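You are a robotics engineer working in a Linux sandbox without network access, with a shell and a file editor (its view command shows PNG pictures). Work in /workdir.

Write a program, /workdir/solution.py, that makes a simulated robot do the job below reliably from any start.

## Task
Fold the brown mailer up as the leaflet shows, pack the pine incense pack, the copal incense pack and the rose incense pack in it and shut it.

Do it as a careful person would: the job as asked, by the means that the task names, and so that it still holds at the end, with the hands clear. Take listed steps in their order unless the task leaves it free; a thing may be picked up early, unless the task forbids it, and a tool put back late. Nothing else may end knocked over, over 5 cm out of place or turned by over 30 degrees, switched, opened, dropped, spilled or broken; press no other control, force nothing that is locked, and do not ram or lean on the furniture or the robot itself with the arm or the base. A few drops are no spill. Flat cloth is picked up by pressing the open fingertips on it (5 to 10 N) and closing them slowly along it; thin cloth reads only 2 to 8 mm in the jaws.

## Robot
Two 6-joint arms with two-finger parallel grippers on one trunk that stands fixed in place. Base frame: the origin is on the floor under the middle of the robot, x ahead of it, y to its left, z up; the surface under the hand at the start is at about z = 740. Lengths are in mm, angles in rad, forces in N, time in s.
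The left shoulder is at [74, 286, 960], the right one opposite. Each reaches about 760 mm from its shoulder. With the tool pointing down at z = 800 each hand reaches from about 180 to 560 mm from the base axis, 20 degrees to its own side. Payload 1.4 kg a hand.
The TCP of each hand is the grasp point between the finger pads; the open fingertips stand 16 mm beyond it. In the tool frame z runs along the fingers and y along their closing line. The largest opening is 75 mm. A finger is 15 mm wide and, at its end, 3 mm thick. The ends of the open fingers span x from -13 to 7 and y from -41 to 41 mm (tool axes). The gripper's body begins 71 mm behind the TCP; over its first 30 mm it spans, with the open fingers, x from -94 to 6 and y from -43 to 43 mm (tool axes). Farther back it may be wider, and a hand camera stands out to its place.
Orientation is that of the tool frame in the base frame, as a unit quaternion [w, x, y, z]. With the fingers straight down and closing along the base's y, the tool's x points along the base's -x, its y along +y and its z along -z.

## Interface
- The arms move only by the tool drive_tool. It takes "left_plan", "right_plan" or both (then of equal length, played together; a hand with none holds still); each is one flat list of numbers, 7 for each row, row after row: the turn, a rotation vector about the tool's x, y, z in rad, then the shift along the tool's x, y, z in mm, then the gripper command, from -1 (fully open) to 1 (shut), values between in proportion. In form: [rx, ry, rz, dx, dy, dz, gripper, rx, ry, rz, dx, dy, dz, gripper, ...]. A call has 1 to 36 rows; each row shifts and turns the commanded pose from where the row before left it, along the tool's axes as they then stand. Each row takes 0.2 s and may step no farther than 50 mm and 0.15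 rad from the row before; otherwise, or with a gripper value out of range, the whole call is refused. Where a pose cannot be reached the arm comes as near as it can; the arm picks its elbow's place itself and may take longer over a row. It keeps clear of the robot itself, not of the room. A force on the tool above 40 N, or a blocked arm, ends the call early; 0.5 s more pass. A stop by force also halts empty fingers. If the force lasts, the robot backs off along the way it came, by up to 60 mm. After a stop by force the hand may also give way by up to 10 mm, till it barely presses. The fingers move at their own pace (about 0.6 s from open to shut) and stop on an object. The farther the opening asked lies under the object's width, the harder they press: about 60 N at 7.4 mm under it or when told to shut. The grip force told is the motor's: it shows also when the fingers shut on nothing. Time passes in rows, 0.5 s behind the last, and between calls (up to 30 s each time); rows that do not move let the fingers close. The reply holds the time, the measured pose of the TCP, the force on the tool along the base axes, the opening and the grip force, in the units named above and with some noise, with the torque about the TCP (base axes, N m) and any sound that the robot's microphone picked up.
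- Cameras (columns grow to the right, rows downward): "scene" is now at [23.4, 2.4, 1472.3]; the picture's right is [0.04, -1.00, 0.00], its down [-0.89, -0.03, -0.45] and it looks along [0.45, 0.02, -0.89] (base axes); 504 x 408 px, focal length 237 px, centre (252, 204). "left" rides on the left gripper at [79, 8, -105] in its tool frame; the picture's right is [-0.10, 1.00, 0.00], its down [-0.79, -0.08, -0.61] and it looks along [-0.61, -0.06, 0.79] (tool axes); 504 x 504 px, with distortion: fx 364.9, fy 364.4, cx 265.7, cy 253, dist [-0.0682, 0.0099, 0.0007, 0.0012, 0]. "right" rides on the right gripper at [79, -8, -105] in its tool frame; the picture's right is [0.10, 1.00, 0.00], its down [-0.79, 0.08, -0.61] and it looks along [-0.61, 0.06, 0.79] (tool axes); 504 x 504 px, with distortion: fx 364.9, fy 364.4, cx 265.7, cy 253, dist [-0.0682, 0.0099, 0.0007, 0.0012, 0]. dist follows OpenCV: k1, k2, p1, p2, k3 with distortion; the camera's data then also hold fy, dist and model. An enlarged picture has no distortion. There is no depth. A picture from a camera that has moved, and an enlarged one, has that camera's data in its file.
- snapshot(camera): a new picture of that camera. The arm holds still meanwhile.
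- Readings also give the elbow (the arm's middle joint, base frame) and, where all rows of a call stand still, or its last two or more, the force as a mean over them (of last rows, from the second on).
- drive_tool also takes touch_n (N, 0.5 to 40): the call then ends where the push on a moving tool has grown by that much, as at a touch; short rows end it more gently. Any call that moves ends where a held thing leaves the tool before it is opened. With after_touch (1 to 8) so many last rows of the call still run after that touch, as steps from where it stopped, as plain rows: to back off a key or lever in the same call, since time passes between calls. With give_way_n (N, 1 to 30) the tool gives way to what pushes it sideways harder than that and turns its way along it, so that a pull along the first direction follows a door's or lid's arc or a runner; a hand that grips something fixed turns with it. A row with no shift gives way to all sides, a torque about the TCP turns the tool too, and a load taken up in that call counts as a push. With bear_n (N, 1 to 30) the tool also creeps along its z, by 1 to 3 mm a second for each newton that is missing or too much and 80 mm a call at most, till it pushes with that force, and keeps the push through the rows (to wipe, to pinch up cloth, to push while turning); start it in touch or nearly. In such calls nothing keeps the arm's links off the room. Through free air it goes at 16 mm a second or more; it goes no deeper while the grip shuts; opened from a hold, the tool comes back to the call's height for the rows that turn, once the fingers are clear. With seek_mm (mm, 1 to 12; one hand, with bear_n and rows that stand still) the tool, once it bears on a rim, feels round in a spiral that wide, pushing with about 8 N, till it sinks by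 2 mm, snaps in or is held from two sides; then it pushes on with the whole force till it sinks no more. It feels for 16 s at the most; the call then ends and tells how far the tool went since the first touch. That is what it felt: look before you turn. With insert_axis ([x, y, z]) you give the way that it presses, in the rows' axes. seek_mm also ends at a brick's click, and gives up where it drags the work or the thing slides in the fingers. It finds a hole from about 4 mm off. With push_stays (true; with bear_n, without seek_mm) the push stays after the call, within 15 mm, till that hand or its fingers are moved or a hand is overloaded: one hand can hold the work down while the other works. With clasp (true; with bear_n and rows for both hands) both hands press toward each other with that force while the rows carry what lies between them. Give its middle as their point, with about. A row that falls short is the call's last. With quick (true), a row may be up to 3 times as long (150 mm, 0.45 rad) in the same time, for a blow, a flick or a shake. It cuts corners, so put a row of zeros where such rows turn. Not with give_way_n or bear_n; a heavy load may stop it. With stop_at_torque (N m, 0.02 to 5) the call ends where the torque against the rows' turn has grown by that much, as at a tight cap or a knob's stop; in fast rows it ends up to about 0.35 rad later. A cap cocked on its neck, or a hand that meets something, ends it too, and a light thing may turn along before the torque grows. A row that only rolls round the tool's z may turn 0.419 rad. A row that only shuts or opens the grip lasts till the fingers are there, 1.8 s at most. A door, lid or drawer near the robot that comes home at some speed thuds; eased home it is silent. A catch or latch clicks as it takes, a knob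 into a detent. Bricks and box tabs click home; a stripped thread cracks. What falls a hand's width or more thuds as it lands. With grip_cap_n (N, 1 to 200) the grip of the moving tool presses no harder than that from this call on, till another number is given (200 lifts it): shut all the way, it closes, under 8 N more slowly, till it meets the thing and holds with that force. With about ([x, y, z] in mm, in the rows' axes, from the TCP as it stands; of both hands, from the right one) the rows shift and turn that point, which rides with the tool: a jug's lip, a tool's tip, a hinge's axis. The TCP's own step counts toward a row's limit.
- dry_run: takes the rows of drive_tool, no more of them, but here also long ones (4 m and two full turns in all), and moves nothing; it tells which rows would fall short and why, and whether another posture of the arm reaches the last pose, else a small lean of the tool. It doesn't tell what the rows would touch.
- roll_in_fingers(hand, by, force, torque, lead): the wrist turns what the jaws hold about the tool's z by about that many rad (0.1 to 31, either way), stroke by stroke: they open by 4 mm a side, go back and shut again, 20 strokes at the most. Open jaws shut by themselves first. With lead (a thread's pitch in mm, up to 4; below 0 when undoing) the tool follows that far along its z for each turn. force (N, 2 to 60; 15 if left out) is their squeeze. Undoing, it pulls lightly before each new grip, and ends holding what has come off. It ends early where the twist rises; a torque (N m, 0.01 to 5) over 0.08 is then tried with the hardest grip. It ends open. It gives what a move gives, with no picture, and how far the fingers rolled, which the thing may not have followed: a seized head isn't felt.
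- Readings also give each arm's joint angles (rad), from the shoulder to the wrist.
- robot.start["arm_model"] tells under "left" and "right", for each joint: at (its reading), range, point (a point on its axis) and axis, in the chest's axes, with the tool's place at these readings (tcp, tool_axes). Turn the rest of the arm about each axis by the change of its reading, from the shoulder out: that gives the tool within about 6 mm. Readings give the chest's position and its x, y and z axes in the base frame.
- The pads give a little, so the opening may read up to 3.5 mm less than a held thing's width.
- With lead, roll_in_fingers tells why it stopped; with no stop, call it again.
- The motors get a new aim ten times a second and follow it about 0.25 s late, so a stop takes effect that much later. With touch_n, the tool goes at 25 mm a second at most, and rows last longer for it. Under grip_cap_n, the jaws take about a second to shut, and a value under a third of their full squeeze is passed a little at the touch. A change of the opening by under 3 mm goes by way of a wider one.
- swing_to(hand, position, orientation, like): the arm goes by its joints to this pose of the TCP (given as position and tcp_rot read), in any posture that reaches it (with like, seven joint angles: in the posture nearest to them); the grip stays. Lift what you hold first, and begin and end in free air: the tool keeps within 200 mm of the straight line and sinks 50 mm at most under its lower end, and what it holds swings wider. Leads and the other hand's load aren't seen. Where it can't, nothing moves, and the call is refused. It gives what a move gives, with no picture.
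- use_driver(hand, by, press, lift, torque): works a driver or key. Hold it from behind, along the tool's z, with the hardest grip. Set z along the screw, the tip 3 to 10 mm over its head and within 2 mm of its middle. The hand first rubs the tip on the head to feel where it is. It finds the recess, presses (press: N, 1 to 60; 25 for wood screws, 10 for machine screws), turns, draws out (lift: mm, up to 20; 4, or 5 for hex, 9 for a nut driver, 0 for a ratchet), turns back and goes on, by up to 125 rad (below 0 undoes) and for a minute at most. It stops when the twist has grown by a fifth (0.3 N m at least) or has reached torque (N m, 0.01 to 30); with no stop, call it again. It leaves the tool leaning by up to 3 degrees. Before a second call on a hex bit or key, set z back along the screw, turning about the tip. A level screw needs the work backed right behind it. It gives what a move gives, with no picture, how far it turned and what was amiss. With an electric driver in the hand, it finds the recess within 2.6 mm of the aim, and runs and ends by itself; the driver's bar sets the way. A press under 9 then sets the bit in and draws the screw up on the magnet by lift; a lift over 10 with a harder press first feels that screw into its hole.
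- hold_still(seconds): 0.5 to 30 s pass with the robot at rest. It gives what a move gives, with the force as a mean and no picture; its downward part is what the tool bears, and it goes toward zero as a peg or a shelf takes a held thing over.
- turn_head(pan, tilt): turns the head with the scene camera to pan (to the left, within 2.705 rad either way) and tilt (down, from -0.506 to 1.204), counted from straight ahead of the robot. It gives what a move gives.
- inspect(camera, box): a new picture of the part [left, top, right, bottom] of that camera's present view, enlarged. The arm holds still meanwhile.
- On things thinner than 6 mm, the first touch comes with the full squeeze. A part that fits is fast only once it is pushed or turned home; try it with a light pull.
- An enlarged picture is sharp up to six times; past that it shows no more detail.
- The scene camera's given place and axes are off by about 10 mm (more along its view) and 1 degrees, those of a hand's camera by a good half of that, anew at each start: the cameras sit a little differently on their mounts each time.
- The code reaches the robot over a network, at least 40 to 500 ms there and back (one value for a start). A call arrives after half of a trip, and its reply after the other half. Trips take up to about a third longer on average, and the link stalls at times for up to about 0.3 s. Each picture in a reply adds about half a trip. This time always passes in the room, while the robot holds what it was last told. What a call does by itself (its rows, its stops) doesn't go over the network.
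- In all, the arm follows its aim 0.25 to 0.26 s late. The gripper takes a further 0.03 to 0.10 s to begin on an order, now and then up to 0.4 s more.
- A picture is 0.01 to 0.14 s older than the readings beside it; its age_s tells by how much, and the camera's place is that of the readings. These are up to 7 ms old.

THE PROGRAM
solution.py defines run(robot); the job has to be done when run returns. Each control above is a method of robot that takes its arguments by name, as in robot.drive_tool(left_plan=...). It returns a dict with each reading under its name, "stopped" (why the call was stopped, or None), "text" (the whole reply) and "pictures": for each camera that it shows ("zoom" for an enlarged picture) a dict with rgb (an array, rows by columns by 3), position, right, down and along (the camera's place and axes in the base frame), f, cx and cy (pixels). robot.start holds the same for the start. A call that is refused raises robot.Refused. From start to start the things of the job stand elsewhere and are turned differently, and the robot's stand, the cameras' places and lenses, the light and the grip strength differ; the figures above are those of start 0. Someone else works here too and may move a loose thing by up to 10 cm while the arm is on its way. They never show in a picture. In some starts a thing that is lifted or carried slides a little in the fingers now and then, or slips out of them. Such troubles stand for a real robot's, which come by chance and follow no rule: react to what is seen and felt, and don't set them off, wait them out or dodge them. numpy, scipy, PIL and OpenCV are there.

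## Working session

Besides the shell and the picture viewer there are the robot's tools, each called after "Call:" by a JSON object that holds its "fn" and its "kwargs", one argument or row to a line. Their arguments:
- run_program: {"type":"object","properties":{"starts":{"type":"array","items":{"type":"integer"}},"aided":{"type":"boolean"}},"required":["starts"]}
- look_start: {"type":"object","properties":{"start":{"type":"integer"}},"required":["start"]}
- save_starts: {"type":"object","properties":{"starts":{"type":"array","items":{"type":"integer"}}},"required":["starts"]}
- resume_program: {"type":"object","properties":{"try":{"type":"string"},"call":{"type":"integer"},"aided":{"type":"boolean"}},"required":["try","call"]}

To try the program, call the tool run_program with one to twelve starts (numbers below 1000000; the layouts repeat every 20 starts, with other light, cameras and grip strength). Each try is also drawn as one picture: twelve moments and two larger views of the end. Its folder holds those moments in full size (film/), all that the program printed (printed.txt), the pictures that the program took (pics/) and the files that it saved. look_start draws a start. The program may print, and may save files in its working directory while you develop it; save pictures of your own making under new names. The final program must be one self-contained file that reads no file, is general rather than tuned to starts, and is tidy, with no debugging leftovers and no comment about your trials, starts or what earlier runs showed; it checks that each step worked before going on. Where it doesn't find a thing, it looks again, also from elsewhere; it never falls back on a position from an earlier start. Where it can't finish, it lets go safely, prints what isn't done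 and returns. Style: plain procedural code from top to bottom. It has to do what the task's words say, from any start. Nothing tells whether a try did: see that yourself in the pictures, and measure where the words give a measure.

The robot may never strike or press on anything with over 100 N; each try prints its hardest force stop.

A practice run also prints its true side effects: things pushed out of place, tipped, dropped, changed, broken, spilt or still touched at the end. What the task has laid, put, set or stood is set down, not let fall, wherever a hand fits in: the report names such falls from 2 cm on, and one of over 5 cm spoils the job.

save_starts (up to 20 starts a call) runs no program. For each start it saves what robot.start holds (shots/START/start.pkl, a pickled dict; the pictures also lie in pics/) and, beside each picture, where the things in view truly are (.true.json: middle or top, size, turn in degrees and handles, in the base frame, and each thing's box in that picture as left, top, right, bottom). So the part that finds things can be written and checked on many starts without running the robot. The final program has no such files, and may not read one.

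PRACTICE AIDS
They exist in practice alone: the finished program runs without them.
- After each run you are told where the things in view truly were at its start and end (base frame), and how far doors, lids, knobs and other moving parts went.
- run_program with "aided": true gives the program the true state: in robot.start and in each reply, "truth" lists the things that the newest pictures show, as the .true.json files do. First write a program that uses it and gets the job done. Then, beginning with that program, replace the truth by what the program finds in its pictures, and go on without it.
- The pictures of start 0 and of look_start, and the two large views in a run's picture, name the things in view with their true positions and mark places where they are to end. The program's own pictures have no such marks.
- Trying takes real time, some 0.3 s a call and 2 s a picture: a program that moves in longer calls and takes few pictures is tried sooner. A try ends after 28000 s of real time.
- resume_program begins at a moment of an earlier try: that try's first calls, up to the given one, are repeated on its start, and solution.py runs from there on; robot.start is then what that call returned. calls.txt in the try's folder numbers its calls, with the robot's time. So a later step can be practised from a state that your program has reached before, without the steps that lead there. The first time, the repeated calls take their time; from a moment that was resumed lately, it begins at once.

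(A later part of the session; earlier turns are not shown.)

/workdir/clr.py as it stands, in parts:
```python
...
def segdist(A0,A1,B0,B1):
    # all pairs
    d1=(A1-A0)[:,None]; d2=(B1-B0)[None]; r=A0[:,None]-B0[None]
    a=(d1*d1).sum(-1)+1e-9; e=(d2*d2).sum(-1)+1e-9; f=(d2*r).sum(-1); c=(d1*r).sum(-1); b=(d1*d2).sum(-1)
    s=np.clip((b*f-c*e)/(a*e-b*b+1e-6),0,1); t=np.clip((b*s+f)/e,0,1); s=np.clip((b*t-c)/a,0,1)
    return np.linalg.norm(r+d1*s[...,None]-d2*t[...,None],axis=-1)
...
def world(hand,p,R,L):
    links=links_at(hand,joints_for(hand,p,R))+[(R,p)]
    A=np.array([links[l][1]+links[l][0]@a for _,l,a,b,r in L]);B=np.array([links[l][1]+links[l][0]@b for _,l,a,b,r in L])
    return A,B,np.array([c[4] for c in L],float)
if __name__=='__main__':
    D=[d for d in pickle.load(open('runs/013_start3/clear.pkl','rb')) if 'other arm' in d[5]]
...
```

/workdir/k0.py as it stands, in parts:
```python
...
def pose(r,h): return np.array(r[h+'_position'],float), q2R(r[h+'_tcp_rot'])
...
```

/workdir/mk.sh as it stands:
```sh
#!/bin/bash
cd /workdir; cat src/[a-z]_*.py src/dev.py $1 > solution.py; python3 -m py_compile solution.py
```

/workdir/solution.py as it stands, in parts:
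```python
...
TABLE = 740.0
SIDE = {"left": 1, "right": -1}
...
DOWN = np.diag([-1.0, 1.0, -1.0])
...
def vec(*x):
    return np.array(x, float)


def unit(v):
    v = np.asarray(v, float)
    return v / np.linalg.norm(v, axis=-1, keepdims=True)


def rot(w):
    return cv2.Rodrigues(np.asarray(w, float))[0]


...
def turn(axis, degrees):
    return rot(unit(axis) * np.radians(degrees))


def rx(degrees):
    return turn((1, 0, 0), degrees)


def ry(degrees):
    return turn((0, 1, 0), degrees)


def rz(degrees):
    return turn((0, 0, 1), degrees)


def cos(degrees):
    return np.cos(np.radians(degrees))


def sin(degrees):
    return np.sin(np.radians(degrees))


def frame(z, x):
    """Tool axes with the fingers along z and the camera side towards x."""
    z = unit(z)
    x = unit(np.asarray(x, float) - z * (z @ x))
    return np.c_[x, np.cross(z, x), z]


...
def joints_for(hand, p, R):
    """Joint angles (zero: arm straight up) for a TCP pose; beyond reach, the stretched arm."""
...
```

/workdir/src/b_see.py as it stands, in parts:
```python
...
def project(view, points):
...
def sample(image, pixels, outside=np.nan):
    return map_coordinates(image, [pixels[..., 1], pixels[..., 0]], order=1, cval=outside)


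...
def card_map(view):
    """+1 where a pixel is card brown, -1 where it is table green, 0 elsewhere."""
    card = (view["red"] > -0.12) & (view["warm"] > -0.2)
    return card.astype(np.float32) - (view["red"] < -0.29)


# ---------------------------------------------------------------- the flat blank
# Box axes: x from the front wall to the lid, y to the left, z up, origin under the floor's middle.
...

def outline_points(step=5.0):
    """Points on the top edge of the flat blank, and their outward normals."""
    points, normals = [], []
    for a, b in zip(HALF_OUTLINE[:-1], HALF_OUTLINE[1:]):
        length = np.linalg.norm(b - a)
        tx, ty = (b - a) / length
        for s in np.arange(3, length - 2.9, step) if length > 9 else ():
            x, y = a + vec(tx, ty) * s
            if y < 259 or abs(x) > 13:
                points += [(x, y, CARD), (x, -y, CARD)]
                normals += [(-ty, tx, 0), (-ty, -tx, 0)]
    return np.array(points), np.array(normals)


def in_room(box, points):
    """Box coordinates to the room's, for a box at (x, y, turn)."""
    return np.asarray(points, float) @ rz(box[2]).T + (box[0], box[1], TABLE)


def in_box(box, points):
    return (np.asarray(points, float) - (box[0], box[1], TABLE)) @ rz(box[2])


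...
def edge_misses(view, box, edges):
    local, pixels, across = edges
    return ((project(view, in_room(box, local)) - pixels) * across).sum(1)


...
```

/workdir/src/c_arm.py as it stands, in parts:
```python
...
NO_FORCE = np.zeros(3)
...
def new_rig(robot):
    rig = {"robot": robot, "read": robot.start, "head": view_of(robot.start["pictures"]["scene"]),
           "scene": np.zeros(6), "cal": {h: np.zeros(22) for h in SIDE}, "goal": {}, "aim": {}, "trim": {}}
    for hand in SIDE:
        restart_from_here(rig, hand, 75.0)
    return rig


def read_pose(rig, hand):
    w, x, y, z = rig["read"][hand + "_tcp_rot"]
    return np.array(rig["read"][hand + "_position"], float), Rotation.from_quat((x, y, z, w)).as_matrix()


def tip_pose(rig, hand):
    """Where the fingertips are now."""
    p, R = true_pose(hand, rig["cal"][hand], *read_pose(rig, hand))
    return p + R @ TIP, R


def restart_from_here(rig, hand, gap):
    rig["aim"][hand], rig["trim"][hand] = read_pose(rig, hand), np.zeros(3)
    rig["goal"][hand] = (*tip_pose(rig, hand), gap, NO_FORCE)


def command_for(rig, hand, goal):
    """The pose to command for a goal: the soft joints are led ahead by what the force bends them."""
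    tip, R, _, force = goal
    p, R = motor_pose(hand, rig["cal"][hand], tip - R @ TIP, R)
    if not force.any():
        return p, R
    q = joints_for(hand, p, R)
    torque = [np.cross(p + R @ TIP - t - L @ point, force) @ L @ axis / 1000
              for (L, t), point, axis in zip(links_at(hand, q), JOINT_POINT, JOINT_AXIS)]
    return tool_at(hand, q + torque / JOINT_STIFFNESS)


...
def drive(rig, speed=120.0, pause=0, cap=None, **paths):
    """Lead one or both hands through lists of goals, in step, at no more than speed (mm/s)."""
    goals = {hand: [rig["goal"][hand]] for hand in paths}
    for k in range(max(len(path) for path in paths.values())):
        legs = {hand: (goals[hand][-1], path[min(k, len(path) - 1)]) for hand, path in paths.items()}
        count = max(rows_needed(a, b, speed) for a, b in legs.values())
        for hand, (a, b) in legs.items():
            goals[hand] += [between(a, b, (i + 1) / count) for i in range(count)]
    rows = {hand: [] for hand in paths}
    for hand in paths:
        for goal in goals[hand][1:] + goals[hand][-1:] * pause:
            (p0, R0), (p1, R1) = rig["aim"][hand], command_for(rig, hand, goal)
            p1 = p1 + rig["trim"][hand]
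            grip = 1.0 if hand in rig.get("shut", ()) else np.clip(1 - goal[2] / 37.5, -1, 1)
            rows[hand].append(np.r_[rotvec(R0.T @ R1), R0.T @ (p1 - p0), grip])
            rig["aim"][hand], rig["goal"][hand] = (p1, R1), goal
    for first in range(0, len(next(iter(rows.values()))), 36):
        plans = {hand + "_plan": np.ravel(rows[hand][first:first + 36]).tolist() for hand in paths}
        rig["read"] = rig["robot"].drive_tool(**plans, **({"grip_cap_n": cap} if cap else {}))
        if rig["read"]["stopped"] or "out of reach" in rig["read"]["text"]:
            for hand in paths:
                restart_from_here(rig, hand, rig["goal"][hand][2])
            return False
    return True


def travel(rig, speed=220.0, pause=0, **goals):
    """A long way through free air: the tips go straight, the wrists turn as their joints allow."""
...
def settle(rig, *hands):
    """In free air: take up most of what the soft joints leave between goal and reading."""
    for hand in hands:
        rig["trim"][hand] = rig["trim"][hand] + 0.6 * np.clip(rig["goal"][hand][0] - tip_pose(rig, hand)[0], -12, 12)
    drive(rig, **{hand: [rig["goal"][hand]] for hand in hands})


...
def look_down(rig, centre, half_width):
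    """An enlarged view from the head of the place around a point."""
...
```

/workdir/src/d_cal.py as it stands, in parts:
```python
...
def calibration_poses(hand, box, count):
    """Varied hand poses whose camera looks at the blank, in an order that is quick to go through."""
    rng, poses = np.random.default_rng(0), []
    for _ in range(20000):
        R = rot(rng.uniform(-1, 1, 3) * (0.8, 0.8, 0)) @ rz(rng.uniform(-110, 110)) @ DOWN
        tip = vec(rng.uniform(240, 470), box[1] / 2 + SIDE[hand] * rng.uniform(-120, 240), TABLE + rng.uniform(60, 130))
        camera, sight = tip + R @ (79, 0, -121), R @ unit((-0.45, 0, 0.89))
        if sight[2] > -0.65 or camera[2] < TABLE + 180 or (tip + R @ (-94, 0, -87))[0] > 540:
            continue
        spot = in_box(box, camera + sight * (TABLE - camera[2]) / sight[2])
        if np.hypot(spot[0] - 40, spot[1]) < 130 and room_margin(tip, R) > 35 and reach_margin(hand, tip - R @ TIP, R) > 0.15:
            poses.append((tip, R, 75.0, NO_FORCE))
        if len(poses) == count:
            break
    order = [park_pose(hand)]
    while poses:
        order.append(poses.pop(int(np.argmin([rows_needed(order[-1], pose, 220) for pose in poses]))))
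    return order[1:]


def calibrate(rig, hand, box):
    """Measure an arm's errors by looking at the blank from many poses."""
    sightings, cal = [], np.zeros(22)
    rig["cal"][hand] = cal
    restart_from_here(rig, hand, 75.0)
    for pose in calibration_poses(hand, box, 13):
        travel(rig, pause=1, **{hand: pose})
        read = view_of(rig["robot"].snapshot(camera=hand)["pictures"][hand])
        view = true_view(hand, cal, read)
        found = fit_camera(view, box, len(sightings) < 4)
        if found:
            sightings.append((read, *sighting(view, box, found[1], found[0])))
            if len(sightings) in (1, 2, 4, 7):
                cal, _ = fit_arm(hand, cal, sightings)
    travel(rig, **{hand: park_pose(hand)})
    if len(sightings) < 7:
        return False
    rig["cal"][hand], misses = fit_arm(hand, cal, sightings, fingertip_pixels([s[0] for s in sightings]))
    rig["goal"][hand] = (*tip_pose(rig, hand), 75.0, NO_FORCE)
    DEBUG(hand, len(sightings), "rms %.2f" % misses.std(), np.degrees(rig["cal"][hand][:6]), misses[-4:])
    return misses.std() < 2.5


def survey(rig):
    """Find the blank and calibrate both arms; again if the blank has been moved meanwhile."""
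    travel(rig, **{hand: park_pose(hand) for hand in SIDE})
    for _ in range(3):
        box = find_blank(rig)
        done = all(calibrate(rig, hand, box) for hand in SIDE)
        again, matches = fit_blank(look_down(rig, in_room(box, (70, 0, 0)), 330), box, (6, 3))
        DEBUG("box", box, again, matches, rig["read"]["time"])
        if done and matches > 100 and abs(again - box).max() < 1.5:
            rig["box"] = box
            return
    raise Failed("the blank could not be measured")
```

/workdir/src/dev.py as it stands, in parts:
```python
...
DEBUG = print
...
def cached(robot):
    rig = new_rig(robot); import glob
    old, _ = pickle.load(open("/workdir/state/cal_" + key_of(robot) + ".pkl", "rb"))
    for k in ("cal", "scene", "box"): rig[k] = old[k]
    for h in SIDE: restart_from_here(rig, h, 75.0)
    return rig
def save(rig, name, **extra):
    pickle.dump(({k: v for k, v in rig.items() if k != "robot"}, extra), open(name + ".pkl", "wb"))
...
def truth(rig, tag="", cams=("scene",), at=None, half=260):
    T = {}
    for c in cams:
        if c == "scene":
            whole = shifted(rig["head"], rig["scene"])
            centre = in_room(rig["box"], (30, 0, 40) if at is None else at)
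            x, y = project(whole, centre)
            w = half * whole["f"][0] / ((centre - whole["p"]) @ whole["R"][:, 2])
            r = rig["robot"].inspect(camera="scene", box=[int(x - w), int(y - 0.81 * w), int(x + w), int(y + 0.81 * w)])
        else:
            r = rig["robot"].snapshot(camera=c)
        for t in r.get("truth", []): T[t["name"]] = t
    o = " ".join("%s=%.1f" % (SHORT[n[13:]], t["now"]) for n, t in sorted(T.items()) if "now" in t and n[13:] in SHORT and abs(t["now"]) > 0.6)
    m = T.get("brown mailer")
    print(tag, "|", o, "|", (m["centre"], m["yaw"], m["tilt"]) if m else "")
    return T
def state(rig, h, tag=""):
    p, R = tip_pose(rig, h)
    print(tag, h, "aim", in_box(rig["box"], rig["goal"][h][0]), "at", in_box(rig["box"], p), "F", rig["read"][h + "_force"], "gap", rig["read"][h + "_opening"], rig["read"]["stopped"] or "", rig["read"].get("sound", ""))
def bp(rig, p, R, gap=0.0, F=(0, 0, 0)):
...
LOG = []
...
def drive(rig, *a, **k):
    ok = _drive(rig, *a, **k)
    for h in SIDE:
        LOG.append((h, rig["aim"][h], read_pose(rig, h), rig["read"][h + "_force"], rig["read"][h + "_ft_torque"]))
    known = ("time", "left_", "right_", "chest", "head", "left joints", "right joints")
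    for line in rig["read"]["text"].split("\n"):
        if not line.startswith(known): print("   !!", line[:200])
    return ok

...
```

```bash
cd /workdir; python3 - <<'E'
s=open('src/b_see.py').read()
a=s.index('# ---------------------------------------------------------------- the flat blank'); b=s.index('def in_room')
model='''# ---------------------------------------------------------------- the mailer
# Box axes: x from the front wall to the lid, y to the left, z up, origin under the floor's middle.
# A panel is (parent, a point of its crease, its direction away from the crease, its outline), all as laid flat.

CARD = 3.0


def mailer_panels():
    def whole(half):
        return half + [(x, -y) for x, y in half[::-1]]

    panels = {
        "floor": (None, (0, 0), (1, 0), whole([(-47.5, 113.3), (47.5, 113.3)])),
        "front": ("floor", (-47.5, 0), (-1, 0), whole([(-107.5, 2), (-118.5, 11), (-118.5, 110), (-47.5, 110)])),
        "back": ("floor", (47.5, 0), (1, 0), whole([(47.5, 110), (118.7, 110)])),
        "lid": ("back", (118.7, 0), (1, 0), whole([(118.7, 102), (210.6, 102)])),
        "tuck": ("lid", (210.6, 0), (1, 0), whole([(210.6, 97.5), (255, 97), (265, 94.3), (272.5, 87), (275.5, 77)]))}
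    ear = [(51.5, 110), (51.5, 149.5), (55, 153), (101.5, 153), (116, 128), (116.5, 110)]
    wing = [(121.5, 102), (121.5, 110), (124.5, 117), (132.5, 133.5), (144.5, 149.5), (160, 164), (182, 164), (203.5, 102)]
    for side, s in SIDE.items():
        for name, parent, crease, outline in (
                ("front ear", "front", 110, [(-x, y) for x, y in ear[::-1]]),
                ("back ear", "back", 110, ear),
                ("wing", "lid", 102, wing),
                ("outer", "floor", 113.3, [(-49, 113.3), (-49, 184.4), (49, 184.4), (49, 113.3)]),
                ("top", side + " outer", 184.4, [(-49, 184.4), (-49, 191.1), (49, 191.1), (49, 184.4)]),
                ("inner", side + " top", 191.1, [(-44.8, 191.1), (-42, 260), (42, 260), (44.8, 191.1)])):
            panels[side + " " + name] = (parent, (0, s * crease), (0, s), [(x, s * y) for x, y in outline[::s]])
    return panels


PANELS = mailer_panels()
FLAT = dict.fromkeys(PANELS, 0.0)


def placing(folds, name):
    """The turn and shift that take a panel from its flat place to where the folds (degrees) put it."""
    parent, crease, outward, _ = PANELS[name]
    if parent is None:
        return np.eye(3), np.zeros(3)
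    R, t = placing(folds, parent)
    step, crease = turn((outward[1], -outward[0], 0), folds[name]), vec(*crease, CARD / 2)
    return R @ step, t + R @ (crease - step @ crease)


def on_panel(folds, name, flat_points):
    R, t = placing(folds, name)
    return np.asarray(flat_points, float) @ R.T + t


def panel_directions(folds, name):
    """A panel's direction away from its crease, and the way that it moves as it is folded further."""
    R, _ = placing(folds, name)
    return R @ (*PANELS[name][2], 0), R[:, 2]


HALF_OUTLINE = np.array([
    (-118.5, 11), (-118.5, 110), (-116.5, 110), (-116, 128), (-101.5, 153), (-55, 153), (-51.5, 149.5),
    (-49, 155), (-49, 184.4), (-44.8, 184.4), (-42, 260), (42, 260), (44.8, 184.4), (49, 184.4), (49, 155),
    (51.5, 149.5), (55, 153), (101.5, 153), (116, 128), (116.5, 110), (121.5, 110), (124.5, 117),
    (132.5, 133.5), (144.5, 149.5), (160, 164), (182, 164), (203.5, 102), (210.6, 102), (210.6, 97.5),
    (255, 97), (265, 94.3), (272.5, 87), (275.5, 77), (275.5, 0)])


'''
old=s[a:b]; rest=old[old.index('def outline_points'):]
s=s[:a]+model+rest+s[b:]
open('src/b_see.py','w').write(s)

s=open('src/d_cal.py').read()
s=s.replace('''            rig["box"] = box
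            return
''','''            rig["box"] = box
            return centre_on_arms(rig)
''').replace('def survey(rig):','''def centre_on_arms(rig):
    """Shift the room's axes so that the robot stands where it says it does."""
    shift = (rig["cal"]["left"][13:15] + rig["cal"]["right"][13:15]) / 2
    rig["box"][:2] -= shift
    rig["scene"][3:5] -= shift
    for hand in SIDE:
        rig["cal"][hand][13:15] -= shift
        restart_from_here(rig, hand, 75.0)


def survey(rig):''')
open('src/d_cal.py','w').write(s)
s=open('src/c_arm.py').read()
s=s.replace('"goal": {}, "aim": {}, "trim": {}}','"goal": {}, "aim": {}, "trim": {},\n           "folds": dict(FLAT), "shut": []}').replace('rig.get("shut", ())','rig["shut"]')
open('src/c_arm.py','w').write(s)
E
cat > src/e_track.py <<'E'


# ---------------------------------------------------------------- following the mailer as it is folded

def rim_points(step=6.0):
    """For each panel, flat points along its outline (which runs clockwise) and their outward directions."""
    rims = {}
    for name, (_, _, _, outline) in PANELS.items():
        corners, points, outward = np.array(outline, float), [], []
        for a, b in zip(corners, np.roll(corners, -1, 0)):
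            length = np.linalg.norm(b - a)
            tx, ty = (b - a) / length
            for s in np.arange(4, length - 3.9, step):
                points.append((*(a + vec(tx, ty) * s), CARD / 2))
                outward.append((-ty, tx, 0))
        rims[name] = np.array(points), np.array(outward)
    return rims


RIMS = rim_points()


def skyline(view, box, folds):
    """Points of the mailer's outline as a camera sees it: box coordinates, and a step along and off each."""
    eye, mask = in_box(box, view["p"]), np.zeros(view["light"].shape, np.uint8)
    points, along, outward = [], [], []
    for name, (_, _, _, outline) in PANELS.items():
        R, t = placing(folds, name)
        facing = np.sign((eye - t) @ R[:, 2] - CARD / 2)
        corners = np.c_[outline, np.full(len(outline), CARD / 2)] @ R.T + t
        cv2.fillPoly(mask, [np.round(project(view, in_room(box, corners))).astype(np.int32)], 1)
        points.append((RIMS[name][0] + (0, 0, facing * CARD / 2)) @ R.T + t)
        along.append(np.cross((0, 0, 1), RIMS[name][1]) @ R.T)
        outward.append(RIMS[name][1] @ R.T)
    points, along, outward = (np.concatenate(part) for part in (points, along, outward))
    at = project(view, in_room(box, points))
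    along = unit(project(view, in_room(box, points + along)) - at + 1e-9)
    across = project(view, in_room(box, points + outward)) - at
    across = unit(across - along * (across * along).sum(1, keepdims=True) + 1e-9)
    free = sum(sample(mask.astype(np.float32), at + k * across, 1) for k in (3, 6, 9)) < 0.3
    return points[free], at[free], across[free]


def skyline_edges(view, box, folds, reach):
    """Where that outline meets the table in the picture: points, pixels and normals."""
    local, at, across = skyline(view, box, folds)
    steps = np.arange(-reach - 5, reach + 5.1, 0.5)
    line = at[:, None] + across[:, None] * steps[None, :, None]
    red, kind = sample(view["red"], line), sample(card_map(view), line, 0)
    drop = np.nan_to_num(red[:, 8:-12] - red[:, 12:-8])
    fits = np.where((kind[:, 3:-17] > 0.5) & (kind[:, 20:] < -0.5), drop, 0)
    found = fits.max(1) > 0.08
    return local[found], (at + across * steps[10:-10][fits.argmax(1), None])[found], across[found]


def locate(rig):
    """Measure the place of the partly folded mailer anew."""
    view, box = look_down(rig, in_room(rig["box"], (30, 0, 30)), 290), rig["box"]
    for reach in (16, 8, 4, 3):
        edges = skyline_edges(view, box, rig["folds"], reach)
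        weights = 1 / (1 + edges[0][:, 2] / 12)
        box = least_squares(lambda b: weights * edge_misses(view, b, edges), box, loss="cauchy", f_scale=reach / 6).x
    DEBUG("   locate", box - rig["box"], len(weights), (abs(edge_misses(view, box, edges)) < 1).sum())
    rig["box"] = box
E
cat > src/f_fold.py <<'E'


# ---------------------------------------------------------------- folding: shared means
# Places and directions are written for the left side and mirrored for the right.

CREASE_STIFFNESS = 0.064
PINCH_PRESS = 24.0
HOLD_PRESS = 28.0


def mirrored(side, point):
    return vec(*point) * (1, SIDE[side], 1)


def leaning(side, lean, towards, camera):
    """Tool axes of a hand that leans from upright towards a compass direction (0: the lid, 90: its own side),
    with the camera towards another."""
    return frame(-mirrored(side, (sin(lean) * cos(towards), sin(lean) * sin(towards), cos(lean))),
                 mirrored(side, (cos(camera), sin(camera), 0)))


def box_goal(rig, tip, R, gap=0.0, force=NO_FORCE):
    spin = rz(rig["box"][2])
    return in_room(rig["box"], tip), spin @ R, gap, spin @ force


def tip_in_box(rig, hand):
    return in_box(rig["box"], tip_pose(rig, hand)[0])


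def set_after(angle):
    """The angle to which a crease springs back from a fold."""
    return float(np.clip(0.66 * angle - 12, 0, 71))


def crease_moment(name, rest, angle):
    """What it takes (N mm) to hold a crease that rests at one angle at another."""
    _, crease, outward, outline = PANELS[name]
    ends = [p @ vec(outward[1], outward[0]) for p in np.array(outline) if abs((p - crease) @ outward) < 0.1]
    return CREASE_STIFFNESS * np.ptp(ends) * max(angle - max(rest, set_after(angle)), 0)


def above(goal, height):
    """The same pose without force, drawn back along the fingers until it is this high over the table."""
    tip, R, gap, _ = goal
    return tip - R[:, 2] * (TABLE + height - tip[2]) / -R[2, 2], R, gap, NO_FORCE


def lifted(goal, height):
    return vec(*goal[0][:2], TABLE + height), goal[1], goal[2], NO_FORCE


def hold_down(rig, hand, point, R):
    """Pin the mailer's floor to the table with shut fingertips."""
    goal = box_goal(rig, (*point, CARD + 3), R)
    travel(rig, **{hand: lifted(goal, 110)})
    drive(rig, **{hand: [lifted(goal, 14)]})
    settle(rig, hand)
    rig["hold"] = hand, goal
    drive(rig, 70, **{hand: [goal, holding(rig, NO_FORCE)]})


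def holding(rig, push):
    """The holding hand's goal while the other hand pushes the mailer with this force."""
    tip, R, gap, _ = rig["hold"][1]
    return tip, R, gap, vec(-0.7 * push[0], -0.7 * push[1], -HOLD_PRESS)


def drive_held(rig, speed, hand, path, **options):
    return drive(rig, speed, **options, **{hand: path, rig["hold"][0]: [holding(rig, goal[3]) for goal in path]})


def let_go(rig):
    hand, goal = rig.pop("hold")
    drive(rig, 150, **{hand: [goal, lifted(goal, 20), lifted(goal, 110)]})


def stand_aside(rig):
    travel(rig, **{hand: (vec(330, rig["box"][1] / 2 + 340 * s, 900), rx(-20 * s) @ DOWN, rig["goal"][hand][2], NO_FORCE)
                   for hand, s in SIDE.items()})


def pinch_up(rig, hand, edge, outward, camera, roll):
    """Raise a flat flap: one fingertip pins its crease, the other pinches its edge, and the hand rolls."""
    outward = vec(*outward, 0)
    axis, upright = np.cross(outward, (0, 0, 1)), frame((0, 0, -1), (*camera, 0))

    def rolled(angle, inner_tip, gap, press):
        spin = turn(axis, angle)
        return box_goal(rig, inner_tip + spin @ outward * gap / 2, spin @ upright, gap, vec(0, 0, -press))

    start = vec(*edge, CARD) - 71.5 * outward
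    over = rolled(-2.5, start, 75.0, 0)
    travel(rig, **{hand: lifted(over, 60)})
    drive(rig, **{hand: [lifted(over, 9)]})
    settle(rig, hand)
    drive(rig, 50, **{hand: [over, rolled(-2.5, start, 75.0, PINCH_PRESS)]})
    rig["shut"] = [hand]
    drive(rig, cap=9, pause=5, **{hand: [rig["goal"][hand]]})
    gap = rig["read"][hand + "_opening"]
    pivot = start + 1.5 * outward
    drive(rig, 70, **{hand: [rolled(a, pivot, 71.0, PINCH_PRESS) for a in np.linspace(3, roll, 6)]})
    DEBUG("   pinch gap", gap, rig["read"][hand + "_opening"], rig["read"][hand + "_force"]); PEEK(rig, hand)
    drive(rig, 140, **{hand: [rolled(roll * 0.6, pivot, 71.0, PINCH_PRESS), rolled(roll * 0.35, pivot, 71.0, 10)]})
    rig["shut"] = []
    last = rolled(roll * 0.35, pivot + (0, 0, 3), 75.0, 0)
    drive(rig, 140, pause=0, cap=200, **{hand: [last, above(last, 80)]})


def push_goal(rig, name, spot, R, angle, load, riding=(0, 0)):
    """Where shut fingertips push a panel at a flat spot, and with what force.

    While the panel lies flatter than riding[1] degrees its edge, at spot, rides on the fingers riding[0] behind their tips."""
    folds = dict(rig["folds"], **{name: angle})
    outward, normal = panel_directions(folds, name)
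    back, face = panel_directions(dict(folds, **{name: max(angle, riding[1])}), name)
    stand_off = CARD / 2 + 6.3 * abs(face @ R[:, 0]) + 2.7 * abs(face @ R[:, 1])
    tip = on_panel(folds, name, (*spot, CARD / 2)) - riding[0] * back - stand_off * face
    lever = (vec(*spot) - PANELS[name][1]) @ PANELS[name][2] - riding[0] * (angle > riding[1])
    return box_goal(rig, tip, R, 0.0, load / lever * (normal - 0.35 * outward))


def push_fold(rig, hand, name, spot, axes, target, riding=(0, 0)):
    """Push a panel round to the target angle and ease it back; axes gives the hand's axes for each angle."""
    rest = rig["folds"][name]
    angles = np.linspace(rest, target, int((target - rest) / 12) + 2)
    path = [push_goal(rig, name, spot, axes(a), a, crease_moment(name, rest, a), riding) for a in angles]
    drive_held(rig, 90, hand, path)
    _, normal = panel_directions(dict(rig["folds"], **{name: target}), name)
    normal, goal = rz(rig["box"][2]) @ normal, path[-1]
    for _ in range(3):
        short = (goal[0] - tip_pose(rig, hand)[0]) @ normal
        DEBUG("   push", name, "short %.1f" % short, "miss", in_box(rig["box"], goal[0]) - tip_in_box(rig, hand), rig["read"][hand + "_force"], goal[3])
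        if short < 3:
            break
        goal = (*goal[:3], goal[3] + normal * min(0.3 * short, 3))
        drive_held(rig, 90, hand, [goal])
    PEEK(rig, hand)
    rest = max(rest, set_after(target))
    angles = np.linspace(target, rest - 8, int((target - rest) / 15) + 2)[1:]
    drive_held(rig, 160, hand, [push_goal(rig, name, spot, axes(a), a, 0.6 * crease_moment(name, rest, a), riding) for a in angles])
    rig["folds"][name] = rest


# ---------------------------------------------------------------- folding the tray

def lift_strip(rig, side):
    pinch_up(rig, side, (-24, 260 * SIDE[side]), (0, SIDE[side]), (-1, 0), 48)
    rig["folds"][side + " inner"] = set_after(48)


def lift_back(rig, side):
    pinch_up(rig, side, (116.2, 124 * SIDE[side]), (1, 0), (0, SIDE[side]), 48)
    rig["folds"]["back"] = set_after(48)


def lift_front(rig, side):
    pinch_up(rig, side, (-118.5, -45 * SIDE[side]), (-1, 0), (0, SIDE[side]), 36)
    rig["folds"]["front"] = set_after(36)


def push_back(rig, side):
    """One push on the back wall and lid from behind, as near to the crease as the hand gets under them."""
    rest = rig["folds"]["back"]
    reach = np.clip(52 / sin(max(rest, 5)), 72, 190)
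    spot = (47.5 + reach, 88 * SIDE[side])

    def axes(angle):
        return leaning(side, np.interp(angle, (30, 90), (74, 55)), 98, 180)

    start = push_goal(rig, "back", spot, axes(rest), rest - 400 / reach, 0)
    outside = (start[0] + rz(rig["box"][2]) @ mirrored(side, (0, 95, 6)), *start[1:])
    travel(rig, **{side: lifted(outside, 110)})
    drive(rig, 160, **{side: [outside, start]})
    push_fold(rig, side, "back", spot, axes, 128 if reach < 90 else 80)
    end = rig["goal"][side]
    outside = (end[0] + rz(rig["box"][2]) @ mirrored(side, (5, 105, 10)), *end[1:3], NO_FORCE)
    drive(rig, 200, **{side: [outside]})


def push_front(rig, side):
    """One push on the front wall from outside, as deep under its edge as the fingers get."""
    rest = rig["folds"]["front"]
    depth = min(71 * sin(rest) - 3, 23)
    spot, riding = (-118.5, 32 * SIDE[side]), (depth, 64)

    def axes(angle):
        return mirrored_axes(side, rx(-22) @ ry(-18) @ rz(-90) @ DOWN)

    start = push_goal(rig, "front", spot, axes(rest), rest, 0, riding)
    outside = (start[0] + rz(rig["box"][2]) @ (-8, 0, 0), *start[1:])
    travel(rig, **{side: lifted(outside, 90)})
    drive(rig, 140, **{side: [lifted(outside, 14 + outside[0][2] - TABLE)]})
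    settle(rig, side)
    drive(rig, 80, **{side: [outside]})
    push_fold(rig, side, "front", spot, axes, 128 if depth > 20 else 76, riding)
    end = rig["goal"][side]
    outside = (end[0] + rz(rig["box"][2]) @ (-10, 0, 0), *end[1:3], NO_FORCE)
    drive(rig, 200, **{side: [outside, lifted(outside, 90)]})


def mirrored_axes(side, R):
    return frame(mirrored(side, R[:, 2]), mirrored(side, R[:, 0]))


def push_ear(rig, side, wall):
    """Turn an ear in, from the outside of its wall."""
    name, end = "%s %s ear" % (side, wall), {"front": -1, "back": 1}[wall]
    spot, rest = (end * 92, 140 * SIDE[side]), rig["folds"][name]

    def axes(angle):
        return leaning(side, 52, 98 if wall == "back" else 105, 180)

    start = push_goal(rig, name, spot, axes(rest), rest - 20, 0)
    outside = (start[0] + rz(rig["box"][2]) @ mirrored(side, (end * 12, 42, 12)), *start[1:])
    travel(rig, **{side: lifted(outside, 100)})
    drive(rig, 160, **{side: [outside, start]})
    push_fold(rig, side, name, spot, axes, 122)
    last = rig["goal"][side]
    drive(rig, 200, **{side: [(last[0] + rz(rig["box"][2]) @ mirrored(side, (0, 65, 45)), *last[1:3], NO_FORCE)]})


# The roll of a side wall: outer wall's fold, both top folds together, the hand's lean, its opening, and the force
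# that it exerts (inwards, upwards).
ROLL = np.array([
    (0, 20, 55, 0, 0, 0), (12, 27, 55, 0, 0.4, 0.8), (30, 36, 55, 20, 1.2, 1.0), (45, 45, 55, 70, 2.0, 0.6),
    (60, 56, 55, 75, 2.8, 0), (75, 75, 52, 60, 3.5, -1), (88, 90, 38, 53, 4.0, -2.5), (92, 115, 26, 45, 3.0, -4),
    (92, 140, 14, 33, 1.5, -5), (91, 165, 4, 19, 0, -6), (90, 180, 0, 9, 0, -6)])


def roll_goal(rig, side, outer, top, lean, gap, inwards, upwards):
    folds = dict(rig["folds"], **{side + " outer": outer, side + " top": max(top - 20, 0) * 0.56})
    folds[side + " inner"] = top - folds[side + " top"]
    R = turn(mirrored(side, (-1, 0, 0)) * SIDE[side], lean) @ ry(-18 * (outer > 20)) @ DOWN
    touch = on_panel(folds, side + " inner", (-6, 234 * SIDE[side], -2.5 * (outer + top < 140)))
    tip = touch + R[:, 1] * SIDE[side] * gap / 2
    tip[2] = max(tip[2], 4)
    return box_goal(rig, tip, R, gap, mirrored(side, (0, -inwards, upwards))), folds


def roll_side(rig, side):
    """Raise the outer wall and roll the inner one over the ears until its tab clicks into the floor."""
    path = [roll_goal(rig, side, *row)[0] for row in ROLL]
    travel(rig, **{side: above(path[0], 60)})
    drive(rig, 140, **{side: [above(path[0], 30)]})
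    settle(rig, side)
    drive(rig, 70, **{side: [path[0]]})
    for k in range(1, len(path), 2):
        drive_held(rig, 60, side, path[k:k + 2])
        DEBUG("   roll", ROLL[k + 1][:2], "miss", in_box(rig["box"], path[k + 1][0]) - tip_in_box(rig, side), rig["read"][side + "_force"], rig["read"][side + "_opening"]); PEEK(rig, side)
    drive_held(rig, 60, side, [(*path[-1][:2], 0.0, path[-1][3])], pause=3)
    DEBUG("   squeezed", rig["read"][side + "_opening"]); PEEK(rig, side)
    loose = (*path[-1][:2], 30.0, NO_FORCE)
    drive_held(rig, 100, side, [loose, loose, above(loose, 100)])
E
python3 - <<'E'
s=open('/workdir/src/dev.py').read()
s=s.replace('''    for h in SIDE: restart_from_here(rig, h, 75.0)
    return rig''','''    centre_on_arms(rig)
    return rig
LONG = {"front wall": "front", "back wall": "back", "lid": "lid", "tuck flap": "tuck"}
for _s in ("left", "right"):
    for _n, _k in (("front ear", "front ear"), ("back ear", "back ear"), ("outer wall", "outer"), ("wall top", "top"), ("inner wall", "inner"), ("lid wing", "wing")):
        LONG[_s + " " + _n] = _s + " " + _k
def take(rig, T):
    for n, t in T.items():
        if "now" in t and n[13:] in LONG: rig["folds"][LONG[n[13:]]] = t["now"]
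def PEEK(rig, hand): truth(rig, "      peek")
def sync(rig, tag=""):
    take(rig, truth(rig, "%s %.0fs" % (tag, rig["read"]["time"]), half=290))
    import json, glob; TRUE.append((tag, rig["box"].copy(), dict(rig["folds"]), rig["scene"].copy())); pickle.dump(TRUE, open("true.pkl", "wb"))
TRUE = []''')
s=s.replace('(m["centre"], m["yaw"], m["tilt"]) if m else ""','"%.0f %.0f %.0f yaw %.0f tilt %.0f" % (*m["centre"], m["yaw"], m["tilt"]) if m else ""')
s=s.replace('''    for h in SIDE:
        LOG.append((h, rig["aim"][h], read_pose(rig, h), rig["read"][h + "_force"], rig["read"][h + "_ft_torque"]))
''','')
open('/workdir/src/dev.py','w').write(s)
E
cat > e.py <<'E'
def run(robot):
    rig = cached(robot)
    def check(tag):
        stand_aside(rig); sync(rig, tag); locate(rig); save(rig, tag)
    stand_aside(rig); locate(rig)
    lift_strip(rig, "right"); check("strip")
    lift_back(rig, "right"); check("liftB")
    hold_down(rig, "left", (-32, 0), leaning("left", 50, 145, 60))
    for _ in range(3):
        if rig["folds"]["back"] < 64: push_back(rig, "right"); sync(rig, "pushB")
    let_go(rig); check("B")
    lift_front(rig, "right"); check("liftF")
    hold_down(rig, "left", (30, 35), leaning("left", 32, 95, 95))
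    for _ in range(3):
        if rig["folds"]["front"] < 64: push_front(rig, "right"); sync(rig, "pushF")
    let_go(rig); check("F")
    hold_down(rig, "left", (0, 35), leaning("left", 28, 95, 95))
    push_ear(rig, "right", "back"); sync(rig, "earB")
    push_ear(rig, "right", "front"); sync(rig, "earF"); save(rig, "ears")
    roll_side(rig, "right"); let_go(rig); check("side")
E
cat > fake.py <<'E'
"""Offline run of solution.py against a perfect robot: reports reach, arm-arm, room and panel clearance."""
import sys, numpy as np, runpy, clr, cv2
from scipy.spatial.transform import Rotation
G = runpy.run_path('solution.py'); g = G['run'].__globals__
def capsules(hand, gap):
    s = clr.SIDE[hand]; h = gap / 2; L = []
    for k in (-1, 1):
        L += [('fs', 6, (2, k*(h+2), 14), (-2, k*(h+10), -55), 4), ('fb', 6, (-3, k*(h+2), 14), (-70, k*(h+10), -62), 4), ('rail', 6, (-44+k*34, -28, -86), (-44+k*34, 28, -86), 12)]
    L += [('motor', 6, (-44, 0, -105), (-44, 0, -150), 28), ('stalk', 6, (-10, 0, -135), (80, 8*s, -115), 5), ('cam', 6, (80, 8*s, -115), (80, 8*s, -115), 20),
          ('j5', 3, (-40, 0, 583), (-105, 0, 583), 37), ('l4', 3, (-80, 0, 583), (-40, 0, 509), 30), ('j4', 2, (-40, -12, 509), (-40, 12, 509), 42), ('fore', 2, (-40, 0, 509), (-40, 0, 310), 35),
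          ('upper', 1, (20, 0, 0), (20, 0, 264), 35)]
    return L
def cloud(hand, p, R, gap):
    P, r, N = [], [], []
    for d in np.arange(10, 88, 7.):
        th = np.interp(d, [0, 30, 65, 87], [2.5, 6.5, 25, 29])
        for x in np.linspace(6, -(6 + .84 * d), int(3 + d / 8)):
            for y in (gap / 2, gap / 2 + th):
                for k in (-1, 1): P.append((x, k * y, 16 - d)); r.append(0); N.append('finger%d' % d)
    for x in np.linspace(-90, 2, 9):
        for y in np.linspace(-39, 39, 8):
            for z in (-75, -97): P.append((x, y, z)); r.append(4); N.append('rail')
    P = list(np.array(P) @ R.T + p); C = [c for c in capsules(hand, gap) if c[0] not in ('fs', 'fb', 'rail', 'upper')]
    A, B, rr = clr.world(hand, p, R, C)
    for a, b, q, c in zip(A, B, rr, C):
        for t in np.linspace(0, 1, 6): P.append(a + (b - a) * t); r.append(q); N.append(c[0])
    return np.array(P), np.array(r), N
def panel_dist(P, folds, name):
    R, t = g['placing'](folds, name); L = (P - t) @ R; O = np.array(g['PANELS'][name][3], float); a = O; b = np.roll(O, -1, 0); d = b - a
    rel = L[:, None, :2] - a; s = np.clip((rel * d).sum(-1) / (d * d).sum(-1), 0, 1); e = np.linalg.norm(rel - s[..., None] * d, axis=-1).min(1)
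    cross = ((a[:, 1] > L[:, None, 1]) != (b[:, 1] > L[:, None, 1])) & (L[:, None, 0] < a[:, 0] + (L[:, None, 1] - a[:, 1]) * d[:, 0] / (d[:, 1] + 1e-12))
    e[cross.sum(1) % 2 == 1] = 0
    return np.hypot(e, L[:, 2] - 1.5) - 1.5
def check(pose, gap, box=None, folds=None):
    W = {h: clr.world(h, *pose[h], capsules(h, gap[h])) for h in pose}; o = {}
    if len(W) == 2:
        a, b = W['left'], W['right']; d = clr.segdist(a[0], a[1], b[0], b[1]) - a[2][:, None] - b[2][None]
        i, j = np.unravel_index(d.argmin(), d.shape); N = [c[0] for c in capsules('left', 0)]
        o['arms'] = (d.min(), N[i] + '-' + N[j])
    for h in pose:
        q = clr.joints_for(h, *pose[h]); m = np.minimum(q - clr.JOINT_LOW, clr.JOINT_HIGH - q); m[2] = min(m[2], q[2] - 0.3)
        o[h[0] + 'reach'] = (np.degrees(m.min()), 'J%d' % (m.argmin() + 1))
        P, r, N = cloud(h, *pose[h], gap[h])
        d = np.maximum(P[:, 0] - 160, P[:, 2] - 850) - r; o[h[0] + 'plate'] = (d.min(), N[d.argmin()])
        body = np.array([n[:6] != 'finger' or int(n[6:]) > 40 for n in N])
        d = np.where(body, P[:, 2] - 740 - r, 99); o[h[0] + 'table'] = (d.min(), N[d.argmin()])
        if folds is not None:
            Pb = g['in_box'](box, P); best = (99, '')
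            for name in g['PANELS']:
                if name == 'floor': continue
                d = np.where(body, panel_dist(Pb, folds, name) - r, 99)
                if d.min() < best[0]: best = (d.min(), N[d.argmin()] + '/' + name)
            o[h[0] + 'panel'] = best
    return o
LIM = dict(arms=8, lreach=6, rreach=6, lplate=3, rplate=3, ltable=18, rtable=18, lpanel=4, rpanel=4)
class Fake:
    class Refused(Exception): pass
    def __init__(s):
        s.pose = {h: (g['park_pose'](h)[0] + (0, 0, 16), g['park_pose'](h)[1]) for h in clr.SIDE}; s.gap = {h: 75. for h in clr.SIDE}; s.t = 0; s.n = 0; s.rig = None
        s.start = s.reply(); s.known = []
    def reply(s):
        r = {'stopped': None, 'text': 'time', 'time': s.t}
        for h, (p, R) in s.pose.items():
            x, y, z, w = Rotation.from_matrix(R).as_quat()
            r.update({h + '_position': p, h + '_tcp_rot': [w, x, y, z], h + '_force': [0, 0, 0], h + '_ft_torque': [0, 0, 0], h + '_opening': s.gap[h], h + '_grasp_force': 0})
        return r
    def report(s, checks):
        s.n += 1; bad = []
        for k, lim in LIM.items():
            v = min([(*c[k], i) for i, c in enumerate(checks) if k in c], default=(99,))
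            if v[0] < lim: bad.append('%s %.0f %s @%d/%d' % (k, *v, len(checks)))
        if bad:
            f = sys._getframe(); L = []
            while f:
                if f.f_code.co_filename == 'solution.py' and f.f_code.co_name not in ('drive', 'settle', 'drive_held'): L.append('%s:%d' % (f.f_code.co_name, f.f_lineno))
                f = f.f_back
            print('  ??', ' '.join(L[:3]), '|', '; '.join(bad))
    def folds_at(s, plans):
        best = (6, s.rig['folds'])
        for h in plans:
            tip = s.pose[h][0] + s.pose[h][1] @ (0, 0, 16)
            for p, f in s.known:
                if np.linalg.norm(p - tip) < best[0]: best = (np.linalg.norm(p - tip), f)
        return best[1] if best[0] < 6 or not s.known else None
    def drive_tool(s, left_plan=None, right_plan=None, **k):
        plans = {h: np.reshape(p, (-1, 7)) for h, p in (('left', left_plan), ('right', right_plan)) if p is not None}; C = []
        for i in range(len(next(iter(plans.values())))):
            for h, rows in plans.items():
                p, R = s.pose[h]; r = rows[i]; s.pose[h] = (p + R @ r[3:6], R @ clr.rot(r[:3])); s.gap[h] = (1 - r[6]) * 37.5
                if h in s.rig['shut']: s.gap[h] = s.rig['goal'][h][2]
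                if np.linalg.norm(r[:3]) > .15 or np.linalg.norm(r[3:6]) > 50: print('  ?? row too long', r)
            C.append(check(s.pose, s.gap, s.rig['box'], None if s.rig['shut'] else s.folds_at(plans))); s.t += .2
        s.report(C); s.t += .7; return s.reply()
    def hold_still(s, seconds): s.t += seconds; return s.reply()
def setup(box):
    R = Fake()
    def cached(robot):
        rig = {"robot": R, "read": R.start, "cal": {h: np.zeros(22) for h in clr.SIDE}, "goal": {}, "aim": {}, "trim": {}, "folds": dict(g['FLAT']), "shut": [], "box": np.array(box, float)}
        for h in clr.SIDE: g['restart_from_here'](rig, h, 75.)
        R.rig = rig; return rig
    none = lambda *a, **k: None
    g.update(cached=cached, truth=lambda *a, **k: {}, state=none, save=none, sync=none, locate=none, PEEK=none, DEBUG=none)
    g['command_for'] = lambda rig, hand, goal: (goal[0] - goal[1] @ (0, 0, 16), goal[1])
    return R
def watch(R):
    pg, rg, dh, dr = g['push_goal'], g['roll_goal'], g['drive_held'], g['drive']; seen = []
    def push_goal(rig, name, spot, axes, angle, *a, **k):
        r = pg(rig, name, spot, axes, angle, *a, **k); seen.append((r[0], dict(rig['folds'], **{name: max(angle, rig['folds'][name])}))); return r
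    def roll_goal(*a, **k):
        r = rg(*a, **k); seen.append((r[0][0], r[1])); return r
    def drive_held(rig, speed, hand, path, **k):
        R.known = [x for x in seen if any(x[0] is p[0] for p in path)]; r = dh(rig, speed, hand, path, **k); R.known = []; return r
    g.update(push_goal=push_goal, roll_goal=roll_goal, drive_held=drive_held)
if __name__ == '__main__':
    R = setup([float(a) for a in sys.argv[1:4]] or (365, 0, 0)); watch(R)
    G['run'](R); print('fake ok, %.0f s, %d calls' % (R.t, R.n))
E
./mk.sh e.py && python3 fake.py
```

```text
  ?? hold_down:788 run:1066 | lplate -2 j5 @3/4
  ?? hold_down:789 run:1066 | lplate -2 j5 @0/1
  ?? hold_down:791 run:1066 | lplate -2 j5 @0/7
  ?? travel:557 push_back:904 run:1068 | lplate -2 j5 @0/9
  ?? push_back:905 run:1068 | lplate -2 j5 @0/5; rpanel 1 finger45/right wing @4/5
  ?? push_fold:859 push_back:906 run:1068 | lplate -2 j5 @0/13; rpanel -0 finger45/right wing @4/13
  ?? push_fold:872 push_back:906 run:1068 | lplate -2 j5 @0/6; rpanel -0 finger45/right wing @5/6
  ?? push_back:909 run:1068 | lplate -2 j5 @0/3
  ?? travel:557 push_back:904 run:1068 | lplate -2 j5 @0/3
  ?? push_back:905 run:1068 | lplate -2 j5 @0/5; rpanel -1 finger59/right wing @4/5
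  ?? push_fold:859 push_back:906 run:1068 | lplate -2 j5 @0/17; rpanel -5 rail/right wing @10/17
  ?? push_fold:872 push_back:906 run:1068 | lplate -2 j5 @0/5; rpanel -5 rail/right wing @2/5
  ?? push_back:909 run:1068 | lplate -2 j5 @0/3; rpanel -0 finger52/right wing @0/3
  ?? let_go:806 run:1069 | lplate -2 j5 @0/7
  ?? pinch_up:833 lift_front:889 run:1070 | rreach -16 J4 @10/11
  ?? pinch_up:835 lift_front:889 run:1070 | rreach 2 J4 @0/4
  ?? hold_down:788 run:1071 | lpanel 4 j5/tuck @3/4
  ?? hold_down:789 run:1071 | lpanel 4 j5/tuck @0/1
  ?? hold_down:791 run:1071 | lpanel 1 j5/tuck @0/7
  ?? travel:557 push_front:923 run:1073 | lpanel 1 j5/tuck @0/13
  ?? push_front:924 run:1073 | lpanel 1 j5/tuck @0/3
  ?? push_front:925 run:1073 | lpanel 1 j5/tuck @0/1
  ?? push_front:926 run:1073 | lpanel 1 j5/tuck @0/1
  ?? push_fold:859 push_front:927 run:1073 | lpanel 1 j5/tuck @0/10
  ?? push_fold:872 push_front:927 run:1073 | lpanel 1 j5/tuck @1/4
  ?? push_front:930 run:1073 | lpanel 1 j5/tuck @0/3
  ?? travel:557 push_front:923 run:1073 | lpanel 1 j5/tuck @0/3
  ?? push_front:924 run:1073 | lpanel 1 j5/tuck @0/2
  ?? push_front:925 run:1073 | lpanel 1 j5/tuck @0/1
  ?? push_front:926 run:1073 | lpanel 1 j5/tuck @0/1
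  ?? push_fold:859 push_front:927 run:1073 | lpanel 1 j5/tuck @0/17
  ?? push_fold:872 push_front:927 run:1073 | lpanel 1 j5/tuck @1/5
  ?? push_front:930 run:1073 | lpanel 1 j5/tuck @0/3
  ?? let_go:806 run:1074 | lpanel 1 j5/tuck @0/7
  ?? push_fold:859 push_ear:949 run:1076 | rpanel -4 rail/right wing @11/12
  ?? push_fold:872 push_ear:949 run:1076 | rpanel -1 finger66/right wing @0/4
  ?? push_ear:948 run:1077 | rplate -12 cam @1/4
  ?? roll_side:980 run:1078 | rpanel -1 finger45/right outer @3/4
  ?? roll_side:982 run:1078 | rpanel -1 finger45/right top @0/4
  ?? roll_side:985 run:1078 | rpanel 2 finger45/right outer @0/7
fake ok, 179 s, 91 calls
```

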